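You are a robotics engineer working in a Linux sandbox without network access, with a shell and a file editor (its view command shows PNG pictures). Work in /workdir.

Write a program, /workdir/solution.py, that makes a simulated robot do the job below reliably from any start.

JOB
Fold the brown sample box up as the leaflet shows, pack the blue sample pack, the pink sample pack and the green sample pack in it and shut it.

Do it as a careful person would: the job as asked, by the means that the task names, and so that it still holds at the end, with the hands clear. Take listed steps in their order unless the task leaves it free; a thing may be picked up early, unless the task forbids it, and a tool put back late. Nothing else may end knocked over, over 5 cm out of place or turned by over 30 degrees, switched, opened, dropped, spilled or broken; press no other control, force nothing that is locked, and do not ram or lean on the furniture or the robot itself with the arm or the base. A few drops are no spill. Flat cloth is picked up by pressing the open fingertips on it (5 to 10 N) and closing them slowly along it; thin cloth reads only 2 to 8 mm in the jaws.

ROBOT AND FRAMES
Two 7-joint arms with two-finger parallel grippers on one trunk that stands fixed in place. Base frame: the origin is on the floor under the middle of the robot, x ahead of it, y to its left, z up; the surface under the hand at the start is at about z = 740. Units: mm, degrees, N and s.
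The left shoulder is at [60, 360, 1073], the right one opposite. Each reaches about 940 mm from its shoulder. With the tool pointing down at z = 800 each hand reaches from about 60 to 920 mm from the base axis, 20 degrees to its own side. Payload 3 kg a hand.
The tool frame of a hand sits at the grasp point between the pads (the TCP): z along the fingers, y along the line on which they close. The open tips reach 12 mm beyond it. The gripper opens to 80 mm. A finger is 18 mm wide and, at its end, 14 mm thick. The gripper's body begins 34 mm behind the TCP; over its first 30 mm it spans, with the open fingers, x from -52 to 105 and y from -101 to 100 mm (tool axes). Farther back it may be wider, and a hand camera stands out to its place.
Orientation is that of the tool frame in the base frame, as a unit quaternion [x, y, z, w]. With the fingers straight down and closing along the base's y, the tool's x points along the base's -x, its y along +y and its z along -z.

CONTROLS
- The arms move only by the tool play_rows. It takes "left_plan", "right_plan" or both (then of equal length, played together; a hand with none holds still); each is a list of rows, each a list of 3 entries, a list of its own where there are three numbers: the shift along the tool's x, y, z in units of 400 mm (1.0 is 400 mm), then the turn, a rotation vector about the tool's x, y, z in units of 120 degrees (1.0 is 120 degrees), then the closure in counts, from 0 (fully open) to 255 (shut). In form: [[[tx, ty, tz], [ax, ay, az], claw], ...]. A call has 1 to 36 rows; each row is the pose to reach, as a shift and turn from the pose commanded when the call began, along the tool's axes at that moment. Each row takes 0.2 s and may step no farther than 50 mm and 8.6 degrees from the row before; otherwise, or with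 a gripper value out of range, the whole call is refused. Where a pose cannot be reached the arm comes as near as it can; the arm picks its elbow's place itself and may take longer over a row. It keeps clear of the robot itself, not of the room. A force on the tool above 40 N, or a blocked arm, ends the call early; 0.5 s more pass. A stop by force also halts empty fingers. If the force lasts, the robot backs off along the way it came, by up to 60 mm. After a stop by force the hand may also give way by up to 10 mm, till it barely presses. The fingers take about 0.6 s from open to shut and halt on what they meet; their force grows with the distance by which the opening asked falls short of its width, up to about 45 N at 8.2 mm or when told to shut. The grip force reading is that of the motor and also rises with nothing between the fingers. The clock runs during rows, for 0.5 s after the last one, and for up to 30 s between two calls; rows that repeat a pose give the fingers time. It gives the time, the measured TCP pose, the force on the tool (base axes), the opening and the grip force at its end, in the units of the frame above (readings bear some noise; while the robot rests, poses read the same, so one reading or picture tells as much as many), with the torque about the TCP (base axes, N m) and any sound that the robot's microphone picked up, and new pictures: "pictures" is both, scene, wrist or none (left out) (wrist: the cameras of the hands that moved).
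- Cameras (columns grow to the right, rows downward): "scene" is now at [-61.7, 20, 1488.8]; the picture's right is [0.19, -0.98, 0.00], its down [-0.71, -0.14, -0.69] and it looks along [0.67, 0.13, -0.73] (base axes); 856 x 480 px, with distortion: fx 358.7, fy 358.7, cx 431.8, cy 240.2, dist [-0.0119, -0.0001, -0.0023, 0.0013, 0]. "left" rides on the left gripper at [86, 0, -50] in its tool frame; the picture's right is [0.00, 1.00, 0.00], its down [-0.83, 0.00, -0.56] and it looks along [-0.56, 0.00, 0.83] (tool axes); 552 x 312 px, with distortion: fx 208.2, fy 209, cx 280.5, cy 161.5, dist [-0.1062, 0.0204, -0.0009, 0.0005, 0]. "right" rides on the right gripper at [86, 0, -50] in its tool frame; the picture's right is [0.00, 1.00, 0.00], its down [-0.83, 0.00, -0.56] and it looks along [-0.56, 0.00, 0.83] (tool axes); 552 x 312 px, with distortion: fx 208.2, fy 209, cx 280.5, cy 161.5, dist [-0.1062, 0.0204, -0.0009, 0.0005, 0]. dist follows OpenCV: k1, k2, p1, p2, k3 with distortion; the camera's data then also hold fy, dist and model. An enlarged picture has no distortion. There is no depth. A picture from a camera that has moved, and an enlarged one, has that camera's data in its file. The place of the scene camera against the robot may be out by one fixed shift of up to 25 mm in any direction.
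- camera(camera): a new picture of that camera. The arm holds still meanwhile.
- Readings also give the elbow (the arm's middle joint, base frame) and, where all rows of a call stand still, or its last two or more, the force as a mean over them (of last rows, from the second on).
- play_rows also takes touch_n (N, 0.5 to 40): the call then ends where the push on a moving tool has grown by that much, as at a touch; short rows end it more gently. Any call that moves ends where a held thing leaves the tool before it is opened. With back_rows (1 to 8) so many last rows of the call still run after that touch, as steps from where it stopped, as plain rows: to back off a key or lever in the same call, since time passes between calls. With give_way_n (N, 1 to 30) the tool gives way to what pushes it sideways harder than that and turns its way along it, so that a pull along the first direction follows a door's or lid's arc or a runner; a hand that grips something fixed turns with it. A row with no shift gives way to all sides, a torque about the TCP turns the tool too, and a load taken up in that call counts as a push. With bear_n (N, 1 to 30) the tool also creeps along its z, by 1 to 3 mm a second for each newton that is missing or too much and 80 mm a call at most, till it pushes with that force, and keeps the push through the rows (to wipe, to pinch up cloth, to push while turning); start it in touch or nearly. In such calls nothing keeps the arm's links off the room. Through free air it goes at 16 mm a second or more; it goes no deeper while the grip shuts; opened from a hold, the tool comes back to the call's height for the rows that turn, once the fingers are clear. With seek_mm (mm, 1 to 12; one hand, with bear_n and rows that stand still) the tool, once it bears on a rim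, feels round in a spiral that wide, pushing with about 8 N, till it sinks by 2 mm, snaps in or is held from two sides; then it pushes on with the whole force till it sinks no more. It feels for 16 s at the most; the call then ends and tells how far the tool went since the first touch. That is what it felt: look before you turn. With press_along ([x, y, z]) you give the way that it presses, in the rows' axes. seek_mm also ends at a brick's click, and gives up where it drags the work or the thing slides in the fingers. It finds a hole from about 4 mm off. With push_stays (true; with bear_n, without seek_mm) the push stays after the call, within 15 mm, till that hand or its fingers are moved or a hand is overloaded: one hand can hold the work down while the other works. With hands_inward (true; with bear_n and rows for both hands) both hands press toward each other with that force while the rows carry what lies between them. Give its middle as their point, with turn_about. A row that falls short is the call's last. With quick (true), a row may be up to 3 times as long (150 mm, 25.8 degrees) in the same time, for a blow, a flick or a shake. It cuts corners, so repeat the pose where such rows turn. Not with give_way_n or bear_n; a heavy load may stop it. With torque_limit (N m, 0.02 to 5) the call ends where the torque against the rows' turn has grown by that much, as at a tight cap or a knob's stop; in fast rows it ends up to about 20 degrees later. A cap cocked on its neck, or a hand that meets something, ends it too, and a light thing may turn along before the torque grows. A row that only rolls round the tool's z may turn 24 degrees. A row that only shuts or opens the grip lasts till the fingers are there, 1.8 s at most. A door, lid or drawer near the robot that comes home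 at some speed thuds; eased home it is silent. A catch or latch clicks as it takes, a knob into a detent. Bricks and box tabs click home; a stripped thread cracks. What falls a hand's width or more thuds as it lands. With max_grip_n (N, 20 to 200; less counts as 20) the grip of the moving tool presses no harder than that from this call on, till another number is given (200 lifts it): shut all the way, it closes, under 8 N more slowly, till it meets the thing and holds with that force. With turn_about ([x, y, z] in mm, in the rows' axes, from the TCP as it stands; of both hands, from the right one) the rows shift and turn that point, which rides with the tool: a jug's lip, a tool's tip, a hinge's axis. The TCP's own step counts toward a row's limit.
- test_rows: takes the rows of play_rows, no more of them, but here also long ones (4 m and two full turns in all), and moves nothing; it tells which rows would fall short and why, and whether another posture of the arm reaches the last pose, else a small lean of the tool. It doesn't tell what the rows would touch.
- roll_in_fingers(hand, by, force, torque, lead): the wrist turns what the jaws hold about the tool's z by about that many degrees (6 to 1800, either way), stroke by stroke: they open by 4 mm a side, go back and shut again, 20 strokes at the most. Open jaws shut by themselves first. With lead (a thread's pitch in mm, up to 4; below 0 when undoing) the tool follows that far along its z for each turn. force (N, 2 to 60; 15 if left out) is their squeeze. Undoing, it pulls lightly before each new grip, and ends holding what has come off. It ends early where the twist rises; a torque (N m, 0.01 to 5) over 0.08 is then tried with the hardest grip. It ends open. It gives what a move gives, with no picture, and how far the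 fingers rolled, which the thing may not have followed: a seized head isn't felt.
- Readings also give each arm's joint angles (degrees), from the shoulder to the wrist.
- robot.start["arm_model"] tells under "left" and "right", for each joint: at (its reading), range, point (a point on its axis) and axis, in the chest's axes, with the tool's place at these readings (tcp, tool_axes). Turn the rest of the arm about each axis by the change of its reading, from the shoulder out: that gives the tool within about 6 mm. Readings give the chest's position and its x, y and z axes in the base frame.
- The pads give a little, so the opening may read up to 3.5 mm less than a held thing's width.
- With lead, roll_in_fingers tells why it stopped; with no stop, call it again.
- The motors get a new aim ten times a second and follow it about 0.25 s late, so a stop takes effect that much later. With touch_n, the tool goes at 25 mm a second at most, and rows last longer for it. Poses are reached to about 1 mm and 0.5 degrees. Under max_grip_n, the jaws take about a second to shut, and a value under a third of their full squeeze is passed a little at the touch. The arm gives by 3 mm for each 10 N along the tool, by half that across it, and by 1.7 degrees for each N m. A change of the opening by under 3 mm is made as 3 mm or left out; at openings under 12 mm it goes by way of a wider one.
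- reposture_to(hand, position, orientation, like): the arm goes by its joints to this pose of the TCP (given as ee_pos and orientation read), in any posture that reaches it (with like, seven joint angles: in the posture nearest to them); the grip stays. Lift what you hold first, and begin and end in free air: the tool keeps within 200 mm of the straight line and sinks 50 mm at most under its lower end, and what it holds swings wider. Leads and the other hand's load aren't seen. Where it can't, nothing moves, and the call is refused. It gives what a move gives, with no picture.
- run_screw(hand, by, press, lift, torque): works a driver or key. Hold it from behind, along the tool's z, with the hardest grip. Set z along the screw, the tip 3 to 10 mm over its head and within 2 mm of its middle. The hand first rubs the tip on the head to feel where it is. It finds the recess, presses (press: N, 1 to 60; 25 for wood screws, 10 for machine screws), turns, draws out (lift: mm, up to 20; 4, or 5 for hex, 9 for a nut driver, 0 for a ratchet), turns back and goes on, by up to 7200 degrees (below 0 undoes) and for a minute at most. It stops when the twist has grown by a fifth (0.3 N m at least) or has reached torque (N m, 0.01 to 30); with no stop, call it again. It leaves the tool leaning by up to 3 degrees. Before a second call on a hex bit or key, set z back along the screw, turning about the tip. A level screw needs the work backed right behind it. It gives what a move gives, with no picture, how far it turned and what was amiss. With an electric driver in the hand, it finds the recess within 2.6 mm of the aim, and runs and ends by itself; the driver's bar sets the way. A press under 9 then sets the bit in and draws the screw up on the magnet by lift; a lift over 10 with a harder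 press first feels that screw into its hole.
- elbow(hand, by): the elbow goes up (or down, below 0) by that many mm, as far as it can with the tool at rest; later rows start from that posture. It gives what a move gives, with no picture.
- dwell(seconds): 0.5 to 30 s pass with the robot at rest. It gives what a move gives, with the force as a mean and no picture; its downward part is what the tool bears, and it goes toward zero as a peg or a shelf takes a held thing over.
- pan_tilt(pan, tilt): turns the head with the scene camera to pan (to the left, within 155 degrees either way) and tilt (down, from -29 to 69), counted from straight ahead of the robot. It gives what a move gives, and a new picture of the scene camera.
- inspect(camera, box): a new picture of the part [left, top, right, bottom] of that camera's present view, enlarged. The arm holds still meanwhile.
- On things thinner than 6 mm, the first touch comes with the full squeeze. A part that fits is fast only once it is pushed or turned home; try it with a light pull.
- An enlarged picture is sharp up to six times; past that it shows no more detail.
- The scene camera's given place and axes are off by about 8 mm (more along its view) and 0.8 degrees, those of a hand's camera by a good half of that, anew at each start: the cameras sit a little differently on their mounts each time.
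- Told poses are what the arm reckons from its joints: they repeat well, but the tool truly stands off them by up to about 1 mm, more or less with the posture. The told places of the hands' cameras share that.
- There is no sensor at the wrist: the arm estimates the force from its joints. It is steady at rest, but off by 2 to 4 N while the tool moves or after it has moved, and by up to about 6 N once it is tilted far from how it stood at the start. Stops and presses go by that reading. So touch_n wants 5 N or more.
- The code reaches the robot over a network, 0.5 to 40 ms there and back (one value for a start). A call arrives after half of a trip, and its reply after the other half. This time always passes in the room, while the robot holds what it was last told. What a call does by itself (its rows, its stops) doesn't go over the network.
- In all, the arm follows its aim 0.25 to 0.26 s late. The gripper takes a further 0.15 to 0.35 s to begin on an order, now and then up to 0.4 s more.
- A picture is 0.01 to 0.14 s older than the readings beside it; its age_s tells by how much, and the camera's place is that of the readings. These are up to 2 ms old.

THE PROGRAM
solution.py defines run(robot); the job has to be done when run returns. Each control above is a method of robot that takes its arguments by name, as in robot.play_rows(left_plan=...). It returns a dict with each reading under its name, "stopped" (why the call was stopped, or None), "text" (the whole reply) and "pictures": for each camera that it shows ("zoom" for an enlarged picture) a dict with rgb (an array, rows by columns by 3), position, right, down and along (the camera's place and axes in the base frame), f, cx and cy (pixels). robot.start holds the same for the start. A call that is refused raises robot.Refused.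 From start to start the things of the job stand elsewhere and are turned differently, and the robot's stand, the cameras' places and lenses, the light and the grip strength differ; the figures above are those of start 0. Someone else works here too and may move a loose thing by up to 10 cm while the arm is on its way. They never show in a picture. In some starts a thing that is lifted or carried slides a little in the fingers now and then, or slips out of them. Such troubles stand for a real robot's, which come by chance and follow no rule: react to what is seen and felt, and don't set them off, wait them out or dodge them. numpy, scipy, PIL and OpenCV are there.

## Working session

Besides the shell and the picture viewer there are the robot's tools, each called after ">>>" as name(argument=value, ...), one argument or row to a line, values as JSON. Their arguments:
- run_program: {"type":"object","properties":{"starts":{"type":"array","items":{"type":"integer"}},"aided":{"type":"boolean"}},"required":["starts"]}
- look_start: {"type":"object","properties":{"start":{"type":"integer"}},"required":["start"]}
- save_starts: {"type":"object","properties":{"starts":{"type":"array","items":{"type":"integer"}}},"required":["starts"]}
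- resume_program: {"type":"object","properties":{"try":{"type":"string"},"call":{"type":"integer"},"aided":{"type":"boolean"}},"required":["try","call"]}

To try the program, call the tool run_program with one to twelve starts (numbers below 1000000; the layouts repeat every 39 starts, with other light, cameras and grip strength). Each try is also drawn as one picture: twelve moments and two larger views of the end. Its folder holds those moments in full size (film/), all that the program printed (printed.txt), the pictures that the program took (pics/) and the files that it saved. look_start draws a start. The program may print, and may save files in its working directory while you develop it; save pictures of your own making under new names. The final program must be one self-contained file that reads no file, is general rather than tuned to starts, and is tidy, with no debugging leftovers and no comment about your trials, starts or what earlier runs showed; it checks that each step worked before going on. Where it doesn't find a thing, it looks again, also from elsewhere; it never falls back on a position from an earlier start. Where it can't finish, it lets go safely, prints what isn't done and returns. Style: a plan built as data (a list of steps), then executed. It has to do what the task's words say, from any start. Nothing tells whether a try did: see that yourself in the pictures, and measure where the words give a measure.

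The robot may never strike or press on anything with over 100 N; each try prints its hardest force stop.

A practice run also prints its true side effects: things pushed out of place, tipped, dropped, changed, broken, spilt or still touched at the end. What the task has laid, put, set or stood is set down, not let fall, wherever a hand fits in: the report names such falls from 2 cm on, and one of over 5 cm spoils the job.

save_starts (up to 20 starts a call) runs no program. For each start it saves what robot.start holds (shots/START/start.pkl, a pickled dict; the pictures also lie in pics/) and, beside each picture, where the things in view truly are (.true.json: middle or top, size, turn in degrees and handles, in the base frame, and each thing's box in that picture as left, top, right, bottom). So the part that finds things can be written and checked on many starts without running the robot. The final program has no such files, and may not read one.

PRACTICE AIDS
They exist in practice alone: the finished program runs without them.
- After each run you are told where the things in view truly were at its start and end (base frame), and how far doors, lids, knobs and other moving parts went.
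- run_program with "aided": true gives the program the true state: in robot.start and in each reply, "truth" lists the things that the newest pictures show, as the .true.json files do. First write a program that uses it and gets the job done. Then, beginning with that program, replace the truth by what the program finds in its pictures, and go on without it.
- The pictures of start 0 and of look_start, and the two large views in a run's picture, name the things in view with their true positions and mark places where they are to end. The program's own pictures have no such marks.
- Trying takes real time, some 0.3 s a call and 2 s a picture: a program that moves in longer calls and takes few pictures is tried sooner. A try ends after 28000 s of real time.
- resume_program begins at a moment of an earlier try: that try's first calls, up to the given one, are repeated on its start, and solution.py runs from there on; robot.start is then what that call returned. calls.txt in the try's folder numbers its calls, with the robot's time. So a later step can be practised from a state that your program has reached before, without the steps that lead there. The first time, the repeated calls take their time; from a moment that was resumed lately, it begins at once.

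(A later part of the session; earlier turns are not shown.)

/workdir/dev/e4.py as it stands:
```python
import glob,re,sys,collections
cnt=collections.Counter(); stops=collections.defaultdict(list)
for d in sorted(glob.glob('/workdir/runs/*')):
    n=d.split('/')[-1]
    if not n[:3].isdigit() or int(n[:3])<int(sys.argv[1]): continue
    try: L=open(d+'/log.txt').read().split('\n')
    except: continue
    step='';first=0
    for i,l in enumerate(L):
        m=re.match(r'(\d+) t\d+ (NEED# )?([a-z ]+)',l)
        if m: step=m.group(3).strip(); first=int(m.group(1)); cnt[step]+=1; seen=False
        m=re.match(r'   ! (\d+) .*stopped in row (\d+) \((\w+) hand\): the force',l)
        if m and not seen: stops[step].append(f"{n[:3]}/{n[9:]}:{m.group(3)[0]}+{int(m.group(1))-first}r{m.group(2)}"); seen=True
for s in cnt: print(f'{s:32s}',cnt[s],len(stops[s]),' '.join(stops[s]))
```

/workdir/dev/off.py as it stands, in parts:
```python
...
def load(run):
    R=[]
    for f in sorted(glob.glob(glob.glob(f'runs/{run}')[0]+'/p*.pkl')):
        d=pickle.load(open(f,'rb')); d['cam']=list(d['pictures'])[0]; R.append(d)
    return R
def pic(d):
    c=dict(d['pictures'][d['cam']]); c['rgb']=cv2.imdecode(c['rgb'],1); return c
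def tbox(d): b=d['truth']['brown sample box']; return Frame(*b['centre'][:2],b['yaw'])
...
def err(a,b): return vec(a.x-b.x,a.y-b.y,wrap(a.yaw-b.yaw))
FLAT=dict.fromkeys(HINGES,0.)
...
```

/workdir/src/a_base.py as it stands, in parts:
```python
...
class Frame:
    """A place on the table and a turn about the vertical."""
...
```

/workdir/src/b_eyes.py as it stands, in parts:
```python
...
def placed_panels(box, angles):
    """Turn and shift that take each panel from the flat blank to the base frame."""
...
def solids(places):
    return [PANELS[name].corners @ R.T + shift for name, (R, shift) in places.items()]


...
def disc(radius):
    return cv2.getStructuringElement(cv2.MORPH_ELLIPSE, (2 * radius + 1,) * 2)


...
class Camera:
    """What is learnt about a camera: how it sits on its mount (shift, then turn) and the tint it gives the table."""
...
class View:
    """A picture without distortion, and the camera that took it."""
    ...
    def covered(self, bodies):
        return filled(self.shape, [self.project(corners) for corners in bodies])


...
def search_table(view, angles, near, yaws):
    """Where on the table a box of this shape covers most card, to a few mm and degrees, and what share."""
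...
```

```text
truly, parts that move: brown sample box back wall turns from 90 (shut) to 0 (open) degrees: -0 at the start, -0.3 to 90.5 on the way, 88.4 at the end; brown sample box right side turns from 90 (shut) to 0 (open) degrees: 0 at the start, 0 to 136.8 on the way, 89.6 at the end; brown sample box right back ear turns from 90 (shut) to 0 (open) degrees: 0 at the start, -4.8 to 164.1 on the way, 89.5 at the end; brown sample box front wall turns from 90 (shut) to 0 (open) degrees: -0 at the start, -1.1 to 90.7 on the way, 89.4 at the end; brown sample box left side turns from 90 (shut) to 0 (open) degrees: 0 at the start, 0 to 137.9 on the way, 89.6 at the end; brown sample box left back ear turns from 90 (shut) to 0 (open) degrees: 0 at the start, -7 to 164 on the way, 89.5 at the end; brown sample box right front ear turns from 90 (shut) to 0 (open) degrees: -0 at the start, -4.8 to 136.9 on the way, 89.6 at the end; brown sample box lid turns from 90 (shut) to 0 (open) degrees: 0 at the start, -0.7 to 94.1 on the way, 94.1 at the end

start 97: the program ran to its end; ended at 697 s after 369 calls; force stops 0; side effects: none; picture: runs/077_start97/film.png
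truly, at the start (base frame, mm): brown sample box middle [643.0, -33.0, 741.0], turned 156.0 degrees; blue sample pack middle [485.0, 199.0, 749.0], turned -94.0 degrees; brown sample box inside top [642.0, -35.0, 743.0], turned 156.0 degrees; pink sample pack middle [698.0, 289.0, 749.0], turned 44.0 degrees; green sample pack middle [598.0, 258.0, 749.0], turned 84.0 degrees; brown sample box right lid wing middle [463.0, -183.0, 741.0], turned to 0.0 degrees (shut 90.0, open 0.0); brown sample box right back ear middle [495.0, -83.0, 741.0], turned to 0.0 degrees (shut 90.0, open 0.0); brown sample box back wall middle [601.0, -130.0, 741.0], turned to -0.0 degrees (shut 90.0, open 0.0); brown sample box lid middle [561.0, -222.0, 741.0], turned to 0.0 degrees (shut 90.0, open 0.0); brown sample box lid flap middle [522.0, -310.0, 741.0], turned to 0.0 degrees (shut 90.0, open 0.0); brown sample box right side middle [537.0, 13.0, 741.0], turned to 0.0 degrees (shut 90.0, open 0.0); brown sample box left lid wing middle [656.0, -267.0, 741.0], turned to 0.0 degrees (shut 90.0, open 0.0); brown sample box left back ear middle [707.0, -176.0, 741.0], turned to 0.0 degrees (shut 90.0, open 0.0); brown sample box left side middle [749.0, -79.0, 741.0], turned to 0.0 degrees (shut 90.0, open 0.0); brown sample box right front ear middle [580.0, 112.0, 741.0], turned to -0.0 degrees (shut 90.0, open 0.0); brown sample box front wall middle [685.0, 64.0, 741.0], turned to -0.0 degrees (shut 90.0, open 0.0)
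truly, at the end (base frame, mm): brown sample box middle [571.0, -38.0, 741.0], turned -180.0 degrees; blue sample pack middle [622.0, -37.0, 752.0], turned -90.0 degrees; pink sample pack middle [581.0, -41.0, 752.0], turned 90.0 degrees; green sample pack middle [529.0, -40.0, 752.0], turned 90.0 degrees; brown sample box right back ear middle [506.0, -117.0, 766.0], turned to 89.5 degrees (shut 90.0, open 0.0); brown sample box back wall middle [571.0, -121.0, 766.0], turned to 87.5 degrees (shut 90.0, open 0.0); brown sample box left back ear middle [636.0, -116.0, 766.0], turned to 89.4 degrees (shut 90.0, open 0.0)
truly, parts that move: brown sample box right lid wing turns from 90 (shut) to 0 (open) degrees: 0 at the start, 0 to 159.2 on the way, 91.8 at the end; brown sample box right back ear turns from 90 (shut) to 0 (open) degrees: 0 at the start, -7.6 to 165.9 on the way, 89.5 at the end; brown sample box back wall turns from 90 (shut) to 0 (open) degrees: -0 at the start, -0.8 to 90.5 on the way, 87.5 at the end; brown sample box lid turns from 90 (shut) to 0 (open) degrees: 0 at the start, -0.7 to 94.6 on the way, 94.6 at the end; brown sample box lid flap turns from 90 (shut) to 0 (open) degrees: 0 at the start, 0 to 104 on the way, 85.1 at the end; brown sample box right side turns from 90 (shut) to 0 (open) degrees: 0 at the start, 0 to 138.2 on the way, 89.5 at the end; brown sample box left lid wing turns from 90 (shut) to 0 (open) degrees: 0 at the start, 0 to 158.2 on the way, 91 at the end; brown sample box left back ear turns from 90 (shut) to 0 (open) degrees: 0 at the start, -6.1 to 165 on the way, 89.4 at the end
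fold the near wing up: the fingertip has slipped off the edge

start 100: the program ran to its end; ended at 766 s after 428 calls; force stops 1, the hardest at 40 N; side effects: none; picture: runs/077_start100/film.png
truly, at the start (base frame, mm): brown sample box middle [670.0, -311.0, 741.0], turned -173.0 degrees; blue sample pack middle [515.0, 137.0, 749.0], turned 160.0 degrees; brown sample box inside top [670.0, -312.0, 743.0], turned -173.0 degrees; pink sample pack middle [513.0, 7.0, 749.0], turned 173.0 degrees; green sample pack middle [762.0, 104.0, 749.0], turned 57.0 degrees; brown sample box right side middle [555.0, -326.0, 741.0], turned to 0.0 degrees (shut 90.0, open 0.0); brown sample box right back ear middle [569.0, -430.0, 741.0], turned to 0.0 degrees (shut 90.0, open 0.0); brown sample box right front ear middle [541.0, -219.0, 741.0], turned to -0.0 degrees (shut 90.0, open 0.0); brown sample box back wall middle [683.0, -416.0, 741.0], turned to -0.0 degrees (shut 90.0, open 0.0); brown sample box front wall middle [656.0, -206.0, 741.0], turned to -0.0 degrees (shut 90.0, open 0.0); brown sample box right lid wing middle [592.0, -532.0, 741.0], turned to 0.0 degrees (shut 90.0, open 0.0); brown sample box wall top middle [653.0, -179.0, 741.0], turned to -0.0 degrees (shut 90.0, open 0.0); brown sample box lid middle [696.0, -515.0, 741.0], turned to 0.0 degrees (shut 90.0, open 0.0); brown sample box inner wall middle [649.0, -152.0, 741.0], turned to 0.0 degrees (shut 90.0, open 0.0); brown sample box left side middle [784.0, -296.0, 741.0], turned to 0.0 degrees (shut 90.0, open 0.0); brown sample box left back ear middle [798.0, -400.0, 741.0], turned to 0.0 degrees (shut 90.0, open 0.0)
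truly, at the end (base frame, mm): brown sample box middle [559.0, -36.0, 741.0], turned -180.0 degrees; blue sample pack middle [608.0, -36.0, 752.0], turned 95.0 degrees; pink sample pack middle [568.0, -43.0, 752.0], turned -85.0 degrees; green sample pack middle [517.0, -38.0, 752.0], turned 90.0 degrees; brown sample box right back ear middle [495.0, -115.0, 766.0], turned to 89.8 degrees (shut 90.0, open 0.0); brown sample box back wall middle [559.0, -119.0, 766.0], turned to 87.8 degrees (shut 90.0, open 0.0); brown sample box left back ear middle [624.0, -115.0, 766.0], turned to 89.4 degrees (shut 90.0, open 0.0)
truly, parts that move: brown sample box right side turns from 90 (shut) to 0 (open) degrees: 0 at the start, 0 to 136.5 on the way, 89.5 at the end; brown sample box right back ear turns from 90 (shut) to 0 (open) degrees: 0 at the start, -4.2 to 168.1 on the way, 89.8 at the end; brown sample box right front ear turns from 90 (shut) to 0 (open) degrees: -0 at the start, -4.2 to 138.2 on the way, 89.6 at the end; brown sample box back wall turns from 90 (shut) to 0 (open) degrees: -0 at the start, -1.4 to 90.5 on the way, 87.8 at the end; brown sample box front wall turns from 90 (shut) to 0 (open) degrees: -0 at the start, -1.3 to 90.9 on the way, 89.4 at the end; brown sample box right lid wing turns from 90 (shut) to 0 (open) degrees: 0 at the start, 0 to 154.9 on the way, 89.5 at the end; brown sample box wall top turns from 90 (shut) to 0 (open) degrees: -0 at the start, -0.4 to 88 on the way, 86.2 at the end; brown sample box lid turns from 90 (shut) to 0 (open) degrees: 0 at the start, -0.7 to 94.4 on the way, 94.4 at the end
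fold the back ears in: stopped in row 5 (left hand): the force on the tool passed its limit at 40 N (the readings are from after the stop); the commanded pose is now the measured one

start 102: the program ran to its end; ended at 677 s after 364 calls; force stops 0; side effects: none; picture: runs/077_start102/film.png
truly, at the start (base frame, mm): brown sample box middle [545.0, -80.0, 741.0], turned -167.0 degrees; blue sample pack middle [500.0, 193.0, 749.0], turned 56.0 degrees; brown sample box inside top [546.0, -81.0, 743.0], turned -167.0 degrees; pink sample pack middle [588.0, 221.0, 749.0], turned -90.0 degrees; green sample pack middle [683.0, 252.0, 749.0], turned -89.0 degrees; brown sample box right side middle [433.0, -106.0, 741.0], turned to 0.0 degrees (shut 90.0, open 0.0); brown sample box right front ear middle [408.0, -2.0, 741.0], turned to -0.0 degrees (shut 90.0, open 0.0); brown sample box front wall middle [521.0, 23.0, 741.0], turned to -0.0 degrees (shut 90.0, open 0.0); brown sample box wall top middle [515.0, 50.0, 741.0], turned to -0.0 degrees (shut 90.0, open 0.0); brown sample box right back ear middle [457.0, -209.0, 741.0], turned to 0.0 degrees (shut 90.0, open 0.0); brown sample box back wall middle [570.0, -182.0, 741.0], turned to -0.0 degrees (shut 90.0, open 0.0); brown sample box inner wall middle [509.0, 76.0, 741.0], turned to 0.0 degrees (shut 90.0, open 0.0); brown sample box left side middle [658.0, -53.0, 741.0], turned to 0.0 degrees (shut 90.0, open 0.0); brown sample box left front ear middle [633.0, 52.0, 741.0], turned to -0.0 degrees (shut 90.0, open 0.0); brown sample box left back ear middle [682.0, -155.0, 741.0], turned to 0.0 degrees (shut 90.0, open 0.0); brown sample box right lid wing middle [491.0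, -308.0, 741.0], turned to 0.0 degrees (shut 90.0, open 0.0)
truly, at the end (base frame, mm): brown sample box middle [577.0, -42.0, 741.0], turned 177.0 degrees; blue sample pack middle [626.0, -49.0, 752.0], turned 87.0 degrees; pink sample pack middle [585.0, -47.0, 752.0], turned -93.0 degrees; green sample pack middle [535.0, -43.0, 752.0], turned -93.0 degrees; brown sample box right back ear middle [508.0, -117.0, 766.0], turned to 89.4 degrees (shut 90.0, open 0.0); brown sample box back wall middle [573.0, -125.0, 766.0], turned to 87.9 degrees (shut 90.0, open 0.0); brown sample box left back ear middle [637.0, -125.0, 766.0], turned to 89.4 degrees (shut 90.0, open 0.0)
truly, parts that move: brown sample box right side turns from 90 (shut) to 0 (open) degrees: 0 at the start, 0 to 137.3 on the way, 89.6 at the end; brown sample box right front ear turns from 90 (shut) to 0 (open) degrees: -0 at the start, -5.7 to 137.4 on the way, 89.6 at the end; brown sample box front wall turns from 90 (shut) to 0 (open) degrees: -0 at the start, -1 to 90.6 on the way, 89.4 at the end; brown sample box wall top turns from 90 (shut) to 0 (open) degrees: -0 at the start, -0.4 to 87.6 on the way, 84 at the end; brown sample box right back ear turns from 90 (shut) to 0 (open) degrees: 0 at the start, -5.6 to 166.2 on the way, 89.4 at the end; brown sample box back wall turns from 90 (shut) to 0 (open) degrees: -0 at the start, -0.3 to 90.5 on the way, 87.9 at the end; brown sample box inner wall turns from 90 (shut) to 0 (open) degrees: 0 at the start, 0 to 112.8 on the way, 95.1 at the end; brown sample box left side turns from 90 (shut) to 0 (open) degrees: 0 at the start, 0 to 137.4 on the way, 89.6 at the end

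start 114: the program ran to its end; ended at 745 s after 399 calls; force stops 2, the hardest at 40 N; side effects: none; picture: runs/077_start114/film.png
truly, at the start (base frame, mm): brown sample box middle [698.0, -204.0, 741.0], turned 147.0 degrees; blue sample pack middle [538.0, 200.0, 749.0], turned -40.0 degrees; brown sample box inside top [697.0, -206.0, 743.0], turned 147.0 degrees; pink sample pack middle [680.0, 63.0, 749.0], turned -105.0 degrees; green sample pack middle [809.0, 81.0, 749.0], turned -26.0 degrees; brown sample box right lid wing middle [495.0, -322.0, 741.0], turned to 0.0 degrees (shut 90.0, open 0.0); brown sample box lid middle [585.0, -377.0, 741.0], turned to 0.0 degrees (shut 90.0, open 0.0); brown sample box right back ear middle [544.0, -229.0, 741.0], turned to 0.0 degrees (shut 90.0, open 0.0); brown sample box back wall middle [640.0, -293.0, 741.0], turned to -0.0 degrees (shut 90.0, open 0.0); brown sample box lid flap middle [533.0, -457.0, 741.0], turned to 0.0 degrees (shut 90.0, open 0.0); brown sample box left lid wing middle [672.0, -437.0, 741.0], turned to 0.0 degrees (shut 90.0, open 0.0); brown sample box right side middle [602.0, -141.0, 741.0], turned to 0.0 degrees (shut 90.0, open 0.0); brown sample box left back ear middle [737.0, -355.0, 741.0], turned to 0.0 degrees (shut 90.0, open 0.0); brown sample box right front ear middle [660.0, -51.0, 741.0], turned to -0.0 degrees (shut 90.0, open 0.0); brown sample box left side middle [795.0, -267.0, 741.0], turned to 0.0 degrees (shut 90.0, open 0.0); brown sample box inner wall middle [786.0, -70.0, 741.0], turned to 0.0 degrees (shut 90.0, open 0.0)
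truly, at the end (base frame, mm): brown sample box middle [569.0, -41.0, 741.0], turned 178.0 degrees; blue sample pack middle [619.0, -48.0, 752.0], turned -92.0 degrees; pink sample pack middle [578.0, -49.0, 752.0], turned -92.0 degrees; green sample pack middle [526.0, -45.0, 752.0], turned -92.0 degrees; brown sample box back wall middle [567.0, -123.0, 766.0], turned to 87.5 degrees (shut 90.0, open 0.0); brown sample box left back ear middle [631.0, -121.0, 766.0], turned to 89.5 degrees (shut 90.0, open 0.0)
truly, parts that move: brown sample box right lid wing turns from 90 (shut) to 0 (open) degrees: 0 at the start, 0 to 156 on the way, 89.9 at the end; brown sample box lid turns from 90 (shut) to 0 (open) degrees: 0 at the start, -0.7 to 94.6 on the way, 94.6 at the end; brown sample box right back ear turns from 90 (shut) to 0 (open) degrees: 0 at the start, -5.1 to 169.2 on the way, 89.6 at the end; brown sample box back wall turns from 90 (shut) to 0 (open) degrees: -0 at the start, -2.5 to 90.5 on the way, 87.5 at the end; brown sample box lid flap turns from 90 (shut) to 0 (open) degrees: 0 at the start, 0 to 102.9 on the way, 85.1 at the end; brown sample box left lid wing turns from 90 (shut) to 0 (open) degrees: 0 at the start, 0 to 158.1 on the way, 90.9 at the end; brown sample box right side turns from 90 (shut) to 0 (open) degrees: 0 at the start, 0 to 137 on the way, 89.6 at the end; brown sample box left back ear turns from 90 (shut) to 0 (open) degrees: 0 at the start, -5.8 to 159.8 on the way, 89.5 at the end
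fold the near side up: stopped in row 2 (right hand): the force on the tool passed its limit at 40 N (the readings are from after the stop); the commanded pose is now the measured one
fold the front ears in: stopped in row 1 (right hand): the force on the tool passed its limit at 40 N (the readings are from after the stop); the commanded pose is now the measured one

start 116: the program ran to its end; ended at 705 s after 383 calls; force stops 0; side effects: none; picture: runs/077_start116/film.png
truly, at the start (base frame, mm): brown sample box middle [649.0, -147.0, 741.0], turned 142.0 degrees; blue sample pack middle [650.0, 159.0, 749.0], turned -18.0 degrees; brown sample box inside top [648.0, -148.0, 743.0], turned 142.0 degrees; pink sample pack middle [842.0, 187.0, 749.0], turned -109.0 degrees; green sample pack middle [541.0, 123.0, 749.0], turned -85.0 degrees; brown sample box left back ear middle [674.0, -301.0, 741.0], turned to 0.0 degrees (shut 90.0, open 0.0); brown sample box back wall middle [583.0, -230.0, 741.0], turned to -0.0 degrees (shut 90.0, open 0.0); brown sample box left lid wing middle [602.0, -377.0, 741.0], turned to 0.0 degrees (shut 90.0, open 0.0); brown sample box lid middle [521.0, -309.0, 741.0], turned to -0.0 degrees (shut 90.0, open 0.0); brown sample box left side middle [740.0, -218.0, 741.0], turned to 0.0 degrees (shut 90.0, open 0.0); brown sample box right back ear middle [493.0, -158.0, 741.0], turned to 0.0 degrees (shut 90.0, open 0.0); brown sample box lid flap middle [462.0, -384.0, 741.0], turned to 0.0 degrees (shut 90.0, open 0.0); brown sample box right lid wing middle [436.0, -246.0, 741.0], turned to 0.0 degrees (shut 90.0, open 0.0); brown sample box right side middle [558.0, -75.0, 741.0], turned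 to 0.0 degrees (shut 90.0, open 0.0); brown sample box front wall middle [714.0, -64.0, 741.0], turned to -0.0 degrees (shut 90.0, open 0.0); brown sample box left front ear middle [806.0, -134.0, 741.0], turned to -0.0 degrees (shut 90.0, open 0.0)
truly, at the end (base frame, mm): brown sample box middle [599.0, -39.0, 741.0], turned 180.0 degrees; blue sample pack middle [647.0, -42.0, 752.0], turned -91.0 degrees; pink sample pack middle [607.0, -43.0, 752.0], turned -91.0 degrees; green sample pack middle [558.0, -41.0, 752.0], turned -90.0 degrees; brown sample box right back ear middle [534.0, -117.0, 766.0], turned to 89.7 degrees (shut 90.0, open 0.0); brown sample box back wall middle [599.0, -121.0, 766.0], turned to 87.5 degrees (shut 90.0, open 0.0)
truly, parts that move: brown sample box left back ear turns from 90 (shut) to 0 (open) degrees: 0 at the start, -6.1 to 164.5 on the way, 89.5 at the end; brown sample box back wall turns from 90 (shut) to 0 (open) degrees: -0 at the start, -0.8 to 90.5 on the way, 87.5 at the end; brown sample box left lid wing turns from 90 (shut) to 0 (open) degrees: 0 at the start, 0 to 157.9 on the way, 90.8 at the end; brown sample box lid turns from 90 (shut) to 0 (open) degrees: -0 at the start, -0.7 to 94.9 on the way, 94.9 at the end; brown sample box left side turns from 90 (shut) to 0 (open) degrees: 0 at the start, 0 to 137.5 on the way, 89.6 at the end; brown sample box right back ear turns from 90 (shut) to 0 (open) degrees: 0 at the start, -7.1 to 166 on the way, 89.7 at the end; brown sample box lid flap turns from 90 (shut) to 0 (open) degrees: 0 at the start, 0 to 103 on the way, 84.7 at the end; brown sample box right lid wing turns from 90 (shut) to 0 (open) degrees: 0 at the start, -0.5 to 157 on the way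, 90.4 at the end
```

```bash
cd /workdir && ./S 077; ls runs/077_start94 runs/077_start94/pics; cat dev/off.py
```

```text
== 077_start100 edge 390 left 356 station 559 -40 box(670,-311,187)   b(99,-464,9,-27) p(117,-335,9,-14) g(-142,-401,9,50) err(-1.1,1.1,0.4)
   61 t84 clear the packs off the work place #2 <- box(670,-311,187)  err(-1.1,1.1,0.4)  b(123,-556,9,83) p(117,-335,9,-14) g(-142,-401,9,50)
   79 t108 clear the packs off the work place #3 <- box(670,-311,187)  err(-1.1,1.5,0.4)  b(123,-556,9,83) p(47,-559,9,83) g(-142,-401,9,50)
   97 t133 NEED# bring the blank within reach <- box(670,-311,187)  err(-1.1,1.1,0.4)
   175 t293 fold the back ears in TROUBLE stopped in row 5 (left hand): the force on the tool passed its limit at 40 N (the readings are from af
   193 t322 fold the back ears in #2 <- box(569,-27,174) NS78 FS69 NFE80 FFE80 FBE68 err(-0.5,1.9,0.2) FS+11 FBE-6
   295 t532 NEED# put the blank back <- box(576,-28,173) NBE89 FBE83 FW89 WT88 IW91 NW90 FW92 err(-0.9,2.1,-0.1)
   last: 409 t726 shut the lid  box(559,-36,180) FW89 WT86 IW94 NW90 FW91 F85 BW88 L94  b(-49,0,12,-85) p(-9,7,12,-85) g(42,2,12,-90) err(-1.0,1.5,0.2) FBE-5 F-10 end 428
== 077_start102 edge 390 left 452 station 570 -40 box(545,-80,193)   b(-18,-276,9,43) p(-110,-284,9,77) g(-209,-292,9,78) err(0.6,-1.1,0.2)
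   44 t67 clear the packs off the work place #2 <- box(545,-80,193)  err(0.6,-1.1,0.2)  b(-21,-311,9,77) p(-110,-284,9,77) g(-209,-292,9,78)
   last: 345 t638 shut the lid  box(577,-42,177) FW89 WT84 IW95 NW90 FW92 F85 BW88 L95  b(-49,4,12,-90) p(-8,5,12,-90) g(42,3,12,-90) err(0.2,-2.0,-0.5) F-8 end 364
== 077_start114 edge 438 left 400 station 570 -40 box(698,-204,147)   b(354,-252,9,-7) p(161,-214,9,-72) g(62,-299,9,7) err(-1.5,1.9,0.1)
   43 t63 clear the packs off the work place #2 <- box(698,-204,147)  err(-1.5,1.9,0.1)  b(382,-276,9,-57) p(161,-214,9,-72) g(62,-299,9,7)
   60 t87 fold the near side up TROUBLE stopped in row 2 (right hand): the force on the tool passed its limit at 40 N (the readings are from a
   78 t113 fold the near side up #2 <- box(700,-207,147)  err(-2.0,2.2,0.1)
   120 t201 fold the front ears in TROUBLE stopped in row 1 (right hand): the force on the tool passed its limit at 40 N (the readings are from a
   135 t222 fold the front ears in #2 <- box(568,-43,180) NS78 FS79 err(-2.8,1.1,-0.2)
   last: 380 t705 shut the lid  box(569,-41,178) FW89 WT85 IW94 NW90 FW91 F85 BW88 L95  b(-50,5,12,-90) p(-9,8,12,-90) g(43,5,12,-90) err(-3.0,1.4,0.3) L-5 end 399
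== 077_start116 edge 486 left 400 station 570 -40 box(649,-147,142)   b(188,-242,9,20) p(54,-382,9,-71) g(251,-146,9,-47) err(-0.5,0.0,-0.4)
   47 t72 clear the packs off the work place #2 <- box(649,-147,142)  err(-0.5,0.0,-0.4)  b(188,-242,9,20) p(54,-382,9,-71) g(318,-240,9,-52)
   last: 364 t666 shut the lid  box(599,-39,180) FW89 WT84 IW96 NW90 FW91 F85 BW88 L95  b(-48,3,12,89) p(-8,4,12,89) g(41,2,12,-90) err(0.5,0.8,-0.4) F-13 L-4 end 383
== 077_start78 edge 442 left 500 station 570 -40 box(584,-14,164)   b(50,-347,9,-16) p(150,-198,9,-90) g(-189,-317,9,-57) err(1.2,0.1,0.1)
   last: 339 t635 shut the lid  box(581,-38,178) FW89 WT85 IW94 NW91 FW91 F85 BW88 L95  b(-50,-5,12,-89) p(-9,-1,12,-89) g(40,-5,12,-90) err(1.0,0.5,-0.2) L-5 end 358
== 077_start87 edge 390 left 504 station 570 -40 box(560,-22,169)   b(84,-404,9,66) p(21,-272,9,86) g(-56,-400,9,4) err(-0.6,1.2,-0.3)
   68 t130 fold the front ears in TROUBLE stopped in row 5 (right hand): the force on the tool passed its limit at 40 N (the readings are from a
   151 t291 NEED# clear the packs off the work place <- box(555,-51,175) NBE80 FBE79 FW89 WT87 IW92 err(-1.8,1.1,0.2)  b(39,-440,9,60) p(-61,-253,9,79) g(-100,-421,9,-2)
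   215 t421 NEED# put the blank back <- box(561,-54,173) NBE89 FBE87 FW89 WT87 IW92 NW91 FW91 err(-0.8,1.6,0.1)
   last: 329 t610 shut the lid  box(572,-40,179) FW89 WT84 IW95 NW90 FW90 F86 BW88 L94  b(-49,2,12,-90) p(-9,4,12,-90) g(42,3,12,-90) err(-0.9,1.8,0.2) F-16 end 348
== 077_start89 edge 390 left 452 station 547 -40 box(646,-124,187)   b(-91,-262,9,-31) p(109,-283,9,55) g(-18,-395,9,-18) err(0.2,-1.1,-0.3)
   last: 321 t606 shut the lid  box(557,-43,176) FW89 WT84 IW95 NW89 FW91 F85 BW88 L94  b(-49,2,12,-89) p(-8,4,12,-89) g(42,2,12,-90) err(-0.1,-1.0,-0.1) F-9 end 340
== 077_start91 edge 342 left 500 station 532 -40 box(579,-84,203)   b(-76,-351,9,-58) p(-179,-183,9,8) g(-236,-290,9,-51) err(0.4,0.4,0.5)
   last: 319 t601 shut the lid  box(537,-37,178) FW89 WT85 IW94 NW89 FW91 F85 BW88 L95  b(-49,1,12,-90) p(-8,3,12,-90) g(42,1,12,-90) err(0.2,-0.1,-0.2) L-5 end 338
== 077_start92 edge 438 left 348 station 570 -40 box(647,-249,210)   b(-110,-264,9,84) p(-5,-289,9,37) g(-259,-217,9,10) err(-0.8,-1.1,0.3)
   43 t65 clear the packs off the work place #2 <- box(647,-249,210)  err(-0.8,-1.1,0.3)  b(-110,-264,9,84) p(-96,-494,9,60) g(-259,-217,9,10)
   43 t65 clear the packs off the work place #2  TROUBLE the blue pack is not in the fingers
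   58 t86 clear the packs off the work place #3 <- box(647,-249,210)  err(-0.8,-1.1,0.3)  b(-177,-320,9,81) p(-96,-494,9,60) g(-259,-217,9,10)
   58 t86 clear the packs off the work place #3  TROUBLE the blue pack is not in the fingers
   73 t105 clear the packs off the work place #4 <- box(647,-249,210)  err(-0.8,-1.1,0.3)  b(-178,-320,9,87) p(-96,-494,9,60) g(-259,-217,9,10)
   91 t129 clear the packs off the work place #5 <- box(647,-249,210)  err(-0.8,-1.1,0.3)  b(-258,-385,9,60) p(-96,-494,9,60) g(-259,-217,9,10)
   108 t153 fold the near side up TROUBLE stopped in row 3 (left hand): the force on the tool passed its limit at 40 N (the readings are from af
   127 t180 fold the near side up #2 <- box(652,-246,211)  err(-0.2,-1.6,-0.1)
   last: 412 t750 shut the lid  box(571,-43,178) FW89 WT84 IW95 NW91 FW91 F85 BW88 L95  b(-49,3,12,-90) p(-8,4,12,-90) g(42,3,12,-90) err(-1.0,-0.6,-0.1) F-11 end 431
== 077_start94 end 6
   last:   end 6
== 077_start95 edge 438 left 452 station 570 -40 box(671,-124,168)   b(190,-247,9,51) p(104,-379,9,77) g(-12,-368,9,-25) err(0.4,-2.2,-0.6)
   last: 319 t605 shut the lid  box(578,-44,178) FW89 WT84 IW95 NW90 FW91 F86 BW88 L94  b(-50,5,12,-89) p(-9,8,12,-89) g(42,5,12,89) err(0.4,-1.5,-0.5) L+5 end 338
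== 077_start97 edge 442 left 500 station 570 -40 box(643,-33,156)   b(239,-148,9,-70) p(81,-317,9,68) g(159,-248,9,-72) err(0.8,1.0,0.3)
   179 t349 fold the near wing up TROUBLE the fingertip has slipped off the edge
   198 t384 fold the near wing up #2 <- box(577,-42,180) NBE87 FBE88 FW89 WT88 IW91 NW13 err(-0.1,1.2,-0.4)
   last: 350 t658 shut the lid  box(571,-38,180) FW89 WT85 IW94 NW92 FW91 F85 BW88 L95  b(-51,-1,12,-90) p(-10,3,12,-90) g(42,2,12,-90) err(-0.4,0.9,0.2) F-11 end 369
runs/077_start94:
calls.txt
film
film.png
log.txt
p0003.pkl
p0004.pkl
p0005.pkl
p0006.pkl
pics
printed.txt
solution.py

runs/077_start94/pics:
000_left.json
000_left.png
000_right.json
000_right.png
000_scene.json
000_scene.png
004_scene.json
004_scene.png
005_scene.json
005_scene.png
006_scene.json
006_scene.png
007_scene.json
007_scene.png
import pickle,glob,time,sys,os
os.chdir('/workdir')
exec(open('src/a_base.py').read()); exec(open('src/b_eyes.py').read())
np.set_printoptions(precision=1,suppress=True,linewidth=200)
NAMES={'right side':'near side','left side':'far side','right front ear':'near front ear','left front ear':'far front ear','right back ear':'near back ear','left back ear':'far back ear',
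 'right lid wing':'near wing','left lid wing':'far wing','lid flap':'flap'}
ab=lambda n:''.join(w[0] for w in n.split()).upper()
def load(run):
    R=[]
    for f in sorted(glob.glob(glob.glob(f'runs/{run}')[0]+'/p*.pkl')):
        d=pickle.load(open(f,'rb')); d['cam']=list(d['pictures'])[0]; R.append(d)
    return R
def pic(d):
    c=dict(d['pictures'][d['cam']]); c['rgb']=cv2.imdecode(c['rgb'],1); return c
def tbox(d): b=d['truth']['brown sample box']; return Frame(*b['centre'][:2],b['yaw'])
def tang(d):
    o=dict.fromkeys(HINGES,0.)
    for n,t in d['truth'].items():
        if 'now' in t: n=n.replace('brown sample box ',''); o[NAMES.get(n,n)]=t['now']
    return o
def parked(d): return all(np.linalg.norm(d['aim'][h][0]-rest_pose(h,0).p)<2 for h in HANDS)
def err(a,b): return vec(a.x-b.x,a.y-b.y,wrap(a.yaw-b.yaw))
FLAT=dict.fromkeys(HINGES,0.)
def calib(R,verbose=False):
    cams={'scene':Camera((15,.8)),'left':Camera((4,.45)),'right':Camera((4,.45))}; cams['zoom']=cams['scene']
    S=[d for d in R if d['step']=='start']
    wide=View(pic([d for d in S if d['cam']=='scene'][-1]),cams['scene'])
    b,sc=search_table(wide,FLAT,Frame(600,-100,180),np.arange(0,360,3.))
    views=[];blanks=[]
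    for d in [[d for d in S if d['cam']=='zoom'][-1]]+[d for d in S if d['cam'] in HANDS]:
        v=View(pic(d),cams[d['cam']]); bb,s=search_table(v,FLAT,b,b.yaw+np.arange(-4,5,1.))
        v.camera.tint=np.median(v.tint[v.covered(solids(placed_panels(bb,FLAT)))>0],0)-TINTS['card']
        views.append(v); blanks.append(bb)
        if verbose: print(d['cam'],round(s,2),err(bb,tbox(S[-1])),v.camera.tint*100)
    b=calibrate(views,blanks)
    if verbose: print('calib',err(b,tbox(S[-1])),*[cams[k].error for k in ('scene','left','right')])
    return cams,b,views
def overlay(d,v,box,angles,im=None,col=(0,255,0)):
    if im is None:
        c=pic(d); im=c['rgb']
        if 'dist' in c: im=cv2.undistort(im,v.K,c['dist'])
        im=np.ascontiguousarray(im[...,::-1])
    pl=placed_panels(box,angles); m=v.covered(solids(pl)); e=cv2.morphologyEx(m,cv2.MORPH_GRADIENT,np.ones((2,2),'u1'))>0; im[e]=col
    p,f=visible_cut_edges(pl,v.eye)
    for u in v.project(p[f>0.1][::2]): cv2.circle(im,(int(round(u[0])),int(round(u[1]))),0,(0,0,255),-1)
    return im

GRIP_HEIGHT=7.5
LATCHED={'front wall':90,'wall top':87,'inner wall':93,'near side':89,'far side':89,'near front ear':90,'far front ear':90}
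def shapes_for(step):
    for k,v in {'near side':[{'near side':78}],'far side':[{'far side':78}],'front ears':[{'near front ear':80,'far front ear':80}],'fold the back ears':[{'near back ear':80,'far back ear':80}],
      'lift the front':[{'front wall':21}],'inner wall':[LATCHED,{'front wall':51,'wall top':42,'inner wall':63}],'press the back':[{'near back ear':88,'far back ear':88}],'near wing':[{'near wing':88}],'far wing':[{'far wing':88}],
      'flap':[{'flap':54}],'back wall':[{'back wall':38}],'shut':[{'back wall':88,'lid':93,'flap':85}]}.items():
        if k in step: return v
    return []
class FakeArms:
    def __init__(s): s.q={}
    def call(s,control,camera=None,**kw):
        k='zoom' if control=='inspect' else camera; return {'pictures':{k:pic(s.q[k])}}
    def park(s,*a): pass
    def travel(s,*a): raise Trouble('would look round')
    def measured(s,h): r=s.q[h]['read']; return Pose(vec(*r[h+'_ee_pos']),Rotation.from_quat(r[h+'_orientation']).as_matrix(),0)
def tpack(d,c): t=d['truth'][c+' sample pack']; return Pack(*t['centre'][:2],t['yaw'],t['centre'][2]-TABLE-9)
def perr(a,b): return f"({a.x-b.x:.0f},{a.y-b.y:.0f},{wrap(a.yaw-b.yaw,180):.0f},z{a.underside-b.underside:.0f})"
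```

View /workdir/runs/077_start94/pics/004_scene.png

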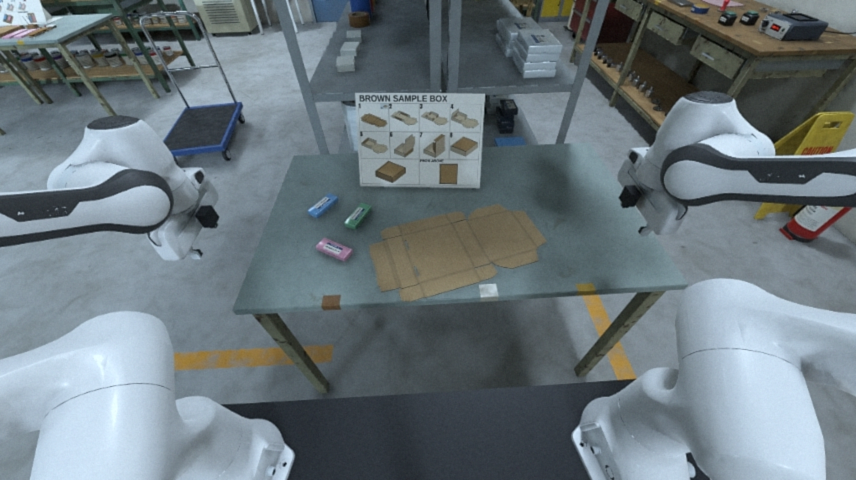

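```bash
cd /workdir && cat > /tmp/t1.py <<'E'
exec(open('/workdir/dev/off.py').read())
for run in sorted(glob.glob('runs/07[017]_*')):
    f=sorted(glob.glob(run+'/p*.pkl'))[0]; d=pickle.load(open(f,'rb')); d['cam']='scene'
    v=View(pic(d),Camera((15,.8)))
    b,s=search_table(v,FLAT,Frame(600,-100,180),range(0,360,3))
    m=v.covered(solids(placed_panels(tbox(d),FLAT)))
    card=np.median(v.tint[cv2.erode(m,disc(3))>0],0); ring=(cv2.dilate(m,disc(8))>0)&(cv2.dilate(m,disc(4))==0)
    tab=np.median(v.tint[ring],0)
    print(run[5:],f'{s:.2f}',err(b,tbox(d)),'table',tab*100,'card-table',(card-tab)*100,'median',np.median(v.tint.reshape(-1,2),0)*100)
E
python3 /tmp/t1.py
```

```text
070_start40 0.90 [ 19. -21.   0.] table [-6.6  2.2] card-table [10.8 47.3] median [-1.5  4.7]
070_start41 0.88 [32.  1.  1.] table [-5.9  2.8] card-table [10.6 46. ] median [-0.6  4.3]
070_start45 0.66 [ 22. -25.   0.] table [-4.4 -1.7] card-table [10.6 46.1] median [ 0.6 -1.8]
070_start46 0.98 [ 34. -13.   2.] table [-1.5 12.7] card-table [ 5.5 39.5] median [-1.5  7.5]
070_start49 0.91 [ 9. -4. -1.] table [-4.6  3.9] card-table [11. 47.] median [0.8 6.5]
070_start54 0.96 [22. -3.  0.] table [-2.6  8.5] card-table [10.7 47.6] median [2.4 9.4]
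070_start57 0.98 [27. 14.  2.] table [-1.4 12.3] card-table [ 6.2 41.7] median [-0.9  9.4]
070_start59 0.98 [ 28. -15.   0.] table [-6.2 14.5] card-table [ 9.6 41.8] median [-2.2 11.4]
070_start60 0.95 [25. 16.  1.] table [-2.7  9.7] card-table [10.7 47.1] median [ 2.7 11.9]
070_start64 0.99 [ 42. -23.   1.] table [ 0.9 20.1] card-table [ 4.9 39.2] median [ 0.3 14.4]
070_start67 0.98 [ 44. -14.   1.] table [ 0.3 16.7] card-table [ 6.6 42.8] median [ 1.4 14. ]
070_start71 0.91 [31. -4. -1.] table [-5.9  3.1] card-table [10.7 47.6] median [-0.3  5.3]
071_start40 0.90 [ 19. -21.   0.] table [-6.6  2.2] card-table [10.8 47.3] median [-1.5  4.7]
071_start42 0.50 [ -2. -13.   0.] table [-6.7 -4.6] card-table [11.3 47.3] median [-1.1 -2.2]
071_start43 0.54 [ 20. -19.   1.] table [-4.1  1.7] card-table [ 8.2 41. ] median [-1.1 -1.9]
071_start44 0.91 [48. -9.  1.] table [-7.4  1. ] card-table [10.7 48. ] median [-1.9  4. ]
071_start45 0.66 [ 22. -25.   0.] table [-4.4 -1.8] card-table [10.6 46.2] median [ 0.6 -1.8]
071_start47 0.97 [ 18. -21.  -1.] table [-2.1 16.9] card-table [10.6 47.6] median [ 2.8 17.8]
071_start51 0.93 [-4. 20.  1.] table [-6.8  6.7] card-table [11.  46.9] median [-1.6  8.4]
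071_start54 0.96 [22. -3.  0.] table [-2.6  8.5] card-table [10.7 47.6] median [2.4 9.4]
071_start62 0.94 [36.  2. -1.] table [ 1.2 11.8] card-table [ 5.5 39.5] median [1.2 5.9]
071_start64 0.99 [ 42. -23.   1.] table [ 0.9 20.1] card-table [ 4.8 39.2] median [ 0.3 14.4]
071_start66 0.77 [32. 16.  1.] table [-4.6  2. ] card-table [10.3 45.1] median [0.6 2.1]
071_start69 0.74 [-10. -12.   1.] table [-4.9 -0.7] card-table [11. 48.] median [0.7 1.8]
077_start100 0.98 [28.  7.  2.] table [-4.3 12.7] card-table [10.4 47.7] median [ 0.2 13.4]
077_start102 0.53 [  9. -12.  -1.] table [-6.5 -4. ] card-table [11.2 47.6] median [-0.9 -1.3]
077_start114 0.97 [ 32. -16.   0.] table [-1.8 10.7] card-table [ 8.1 41.6] median [0.6 6.7]
077_start116 0.50 [ 13. -13.  -1.] table [-8.9 -1.5] card-table [ 9.5 41.8] median [-4.8 -3.5]
077_start78 0.80 [-10.   2.   1.] table [-5.8  1.7] card-table [10.8 46.7] median [-0.4  5. ]
077_start87 0.91 [ 18. -14.  -1.] table [-3.3  5.6] card-table [10.1 45.1] median [1.3 5.9]
077_start89 0.73 [36. -8. -1.] table [-5.9 -1.1] card-table [10.7 47.3] median [-0.8  0.8]
077_start91 0.97 [ 3. 16.  1.] table [-3.2 10.8] card-table [11.  47.5] median [ 2.2 12.5]
077_start92 0.92 [ 19. -15.   0.] table [-4.3  4.2] card-table [11.  47.3] median [1.3 7. ]
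077_start94 -0.11 [ 14. -28.   0.] table [-11.5 -21.4] card-table [11.  47.6] median [ -6.2 -17.8]
077_start95 0.89 [-9. -4.  0.] table [-2.1 11.6] card-table [11.3 48.4] median [ 3.4 14.5]
077_start97 0.99 [31. -7.  0.] table [-1.4 19.4] card-table [ 8.  40.6] median [ 1.2 15.8]
```

```bash
cd /workdir && for r in 87:'fold the front ears in' 114:'fold the front ears in' 100:'fold the back ears in' 92:'fold the near side up' 114:'fold the near side up'; do s=${r%%:*}; w=${r#*:}; echo "== $s $w"; grep -m1 -A22 "t[0-9]* $w" runs/077_start$s/log.txt | cut -c1-150 | awk '{print} /TROUBLE/{exit}'; done; python3 dev/e4.py 077 | head -40
```

```text
== 87 fold the front ears in
68 t130 fold the front ears in 
      69 L[-101.9 -107.5 74.0] f[0.1 0.8 1.7] w30.0 g0 R[-0.3 183.1 21.7] f[-0.4 -2.3 1.2] w0.0 g35 box(569,-42,179) NS78 FS79
      71 R[-0.3 183.1 16.4] f[5.0 1.4 20.3] w0.0 g35 box(569,-42,179) NS78 FS79
      72 L[-96.4 -108.0 38.7] f[-0.1 0.7 1.5] w30.0 g0 box(569,-42,179) NS78 FS79
      73 L[-97.3 -108.1 39.1] f[-1.4 0.6 0.9] w2.6 g45 box(569,-42,179) NS78 FS82
      74 L[-69.1 -67.7 43.3] f[-0.8 -1.3 0.0] w2.6 g45 box(569,-42,179) NS78 FS82 FFE110
      75 L[-80.4 -54.4 43.1] f[6.2 -7.2 7.1] w4.8 g45 box(569,-43,180) NS78 FS76 FFE138
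      77 L[-67.6 -78.2 44.7] f[-0.4 0.5 5.2] w2.6 g44 box(569,-43,180) NS78 FS79 FFE90
      78 L[-74.7 -78.7 92.8] f[-0.5 0.4 1.3] w20.6 g0 box(569,-43,180) NS78 FS79 FFE80
      79 L[97.6 -107.9 39.0] f[0.4 0.8 2.1] w30.7 g0 box(569,-43,180) NS78 FS79 FFE80
      80 L[97.7 -108.1 39.2] f[-0.6 0.1 1.2] w2.6 g45 box(569,-42,180) NS81 FS79 FFE80
      81 L[69.1 -66.1 43.7] f[-1.3 1.9 1.8] w2.6 g45 box(568,-42,180) NS81 FS79 NFE111 FFE80
   ! 82 stopped in row 5 (right hand): the force on the tool passed its limit  : 1, the hardest at 40 N
      82 L[77.6 -54.5 43.1] f[-0.0 0.7 -0.1] w2.6 g45 box(563,-49,174) NS79 FS79 NFE137 FFE80
   TROUBLE stopped in row 5 (right hand): the force on the tool passed its limit at 40 N (the readings are from after the stop); the commanded pose is
== 114 fold the front ears in
120 t201 fold the front ears in 
      121 L[-102.2 -108.4 73.1] f[-1.1 0.1 -0.1] w30.0 g0 R[-0.4 183.0 21.9] f[0.7 0.2 -0.4] w0.0 g30 box(570,-42,179) NS78 FS79
      123 R[0.1 183.4 15.2] f[4.4 2.8 15.0] w0.0 g29 box(571,-42,179) NS78 FS79
      124 R[0.1 183.4 15.1] f[5.2 3.4 20.2] w0.0 g29 box(571,-42,179) NS78 FS79
      125 L[-96.2 -108.1 39.2] f[-1.2 -0.1 0.0] w30.0 g0 box(571,-42,179) NS78 FS79
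   ! 126 stopped in row 1 (right hand): the force on the tool passed its limit  : 2, the hardest at 40 N
      126 L[-97.0 -108.3 38.6] f[-2.0 -0.9 -0.9] w2.5 g38 box(568,-43,179) NS78 FS82
   TROUBLE stopped in row 1 (right hand): the force on the tool passed its limit at 40 N (the readings are from after the stop); the commanded pose is
== 100 fold the back ears in
175 t293 fold the back ears in 
      176 L[-0.3 -153.0 21.8] f[-1.4 0.7 3.1] w0.0 g32 R[-101.3 107.9 73.3] f[-0.7 0.6 -0.6] w30.0 g0 box(556,-42,180) NS78 FS79 NFE80 FFE80
      178 L[-0.4 -153.6 16.5] f[3.3 -3.1 20.5] w0.0 g32 box(556,-43,180) NS78 FS79 NFE80 FFE80
      179 L[-0.4 -153.6 16.4] f[4.1 -3.5 23.5] w0.0 g32 box(556,-43,180) NS78 FS79 NFE80 FFE80
      180 R[-95.7 107.6 38.7] f[-0.5 -0.3 -0.5] w30.0 g0 box(556,-43,180) NS78 FS79 NFE80 FFE80
      181 R[-96.8 108.0 39.2] f[-2.3 0.5 -0.9] w2.3 g42 box(556,-43,180) NS78 FS83 NFE80 FFE80
      182 R[-69.3 70.3 42.7] f[-1.1 5.7 0.4] w2.3 g41 box(555,-43,179) NS78 FS83 NFE80 FFE80 FBE111
   ! 183 stopped in row 5 (left hand): the force on the tool passed its limit a : 1, the hardest at 40 N
      183 R[-76.4 57.9 42.5] f[0.8 -0.6 0.9] w2.7 g41 box(562,-32,173) NS78 FS79 NFE80 FFE80 FBE133
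   TROUBLE stopped in row 5 (left hand): the force on the tool passed its limit at 40 N (the readings are from after the stop); the commanded pose is 
== 92 fold the near side up
108 t153 fold the near side up 
      109 L[-35.4 -47.4 24.9] f[0.3 -0.5 -0.1] w0.0 g23 R[156.9 -22.8 19.7] f[-0.7 0.2 0.7] w0.0 g24 box(647,-249,210) 
      111 L[-35.3 -46.5 18.5] f[-0.2 -5.0 10.9] w0.0 g24 R[157.2 -22.5 14.7] f[0.3 0.5 5.9] w0.0 g25 box(647,-249,210) 
      112 L[-35.6 -46.7 17.9] f[-0.6 -5.3 17.5] w0.0 g23 box(647,-249,210) 
      113 L[-35.5 -46.6 17.7] f[-0.3 -6.1 19.5] w0.0 g23 box(647,-249,210) 
      114 L[-35.6 -46.5 17.5] f[0.1 -7.0 21.5] w0.0 g23 box(647,-249,210) 
      115 R[151.3 -22.6 14.9] f[-0.2 2.2 0.5] w0.0 g25 box(647,-249,210) 
      116 R[148.6 -21.8 15.0] f[10.1 2.6 3.8] w0.0 g25 box(648,-249,210) 
      117 R[146.8 -21.3 14.9] f[13.5 2.5 5.0] w0.0 g25 box(649,-249,210) 
      118 R[145.3 -21.0 15.1] f[16.0 3.2 5.6] w0.0 g25 box(650,-248,210) 
   ! 119 stopped in row 3 (left hand): the force on the tool passed its limit a : 1, the hardest at 40 N
      119 R[143.7 -20.5 15.3] f[0.9 1.0 1.8] w0.0 g25 box(653,-247,211) 
   TROUBLE stopped in row 3 (left hand): the force on the tool passed its limit at 40 N (the readings are from after the stop); the commanded pose is 
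== 114 fold the near side up
60 t87 fold the near side up 
      61 L[157.7 -46.7 21.1] f[-1.0 0.8 0.9] w0.0 g27 R[-35.1 -25.0 24.6] f[0.5 0.8 -0.1] w0.0 g27 box(698,-204,147) 
      63 L[158.0 -47.4 14.8] f[1.3 -0.9 6.8] w0.0 g26 R[-35.1 -25.3 15.8] f[0.2 1.0 9.2] w0.0 g27 box(698,-204,147) 
      64 R[-35.2 -25.3 14.7] f[1.8 2.8 18.3] w0.0 g27 box(698,-204,147) 
      65 R[-35.2 -25.3 14.4] f[2.3 3.4 20.6] w0.0 g27 box(698,-204,147) 
      66 R[-35.3 -25.4 14.2] f[2.9 4.0 22.5] w0.0 g27 box(698,-204,147) 
      67 L[152.9 -47.6 15.1] f[1.8 -0.7 3.1] w0.0 g27 box(698,-204,147) 
      68 L[147.8 -47.6 15.3] f[7.5 -2.3 3.9] w0.0 g26 box(698,-204,147) 
      69 L[147.2 -47.7 15.3] f[12.2 -2.7 4.8] w0.0 g26 box(699,-204,147) 
   ! 70 stopped in row 2 (right hand): the force on the tool passed its limit  : 1, the hardest at 40 N
      70 L[145.1 -48.2 15.0] f[-1.5 0.2 0.9] w0.0 g26 box(699,-208,146) 
   TROUBLE stopped in row 2 (right hand): the force on the tool passed its limit at 40 N (the readings are from after the stop); the commanded pose is
clear the packs off the work place 20 0 
bring the blank within reach     1 0 
fold the near side up            13 2 077/114:r+10r2 077/92:l+11r3
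lay the blank square             11 0 
fold the far side up             11 0 
fold the front ears in           12 2 077/114:r+6r1 077/87:r+14r5
fold the back ears in            12 1 077/100:l+8r5
lift the front wall              11 0 
roll the inner wall over         11 0 
press the back ears in           11 0 
fold the near wing up            12 0 
fold the far wing up             11 0 
put the blank back               2 0 
fold the flap up                 11 0 
raise the back wall              11 0 
pack the blue pack               11 0 
pack the pink pack               11 0 
make room for the green pack     11 0 
pack the green pack              11 0 
leave room for the wings         11 0 
shut the lid                     11 0 
set the tray well on the table   2 0 
```

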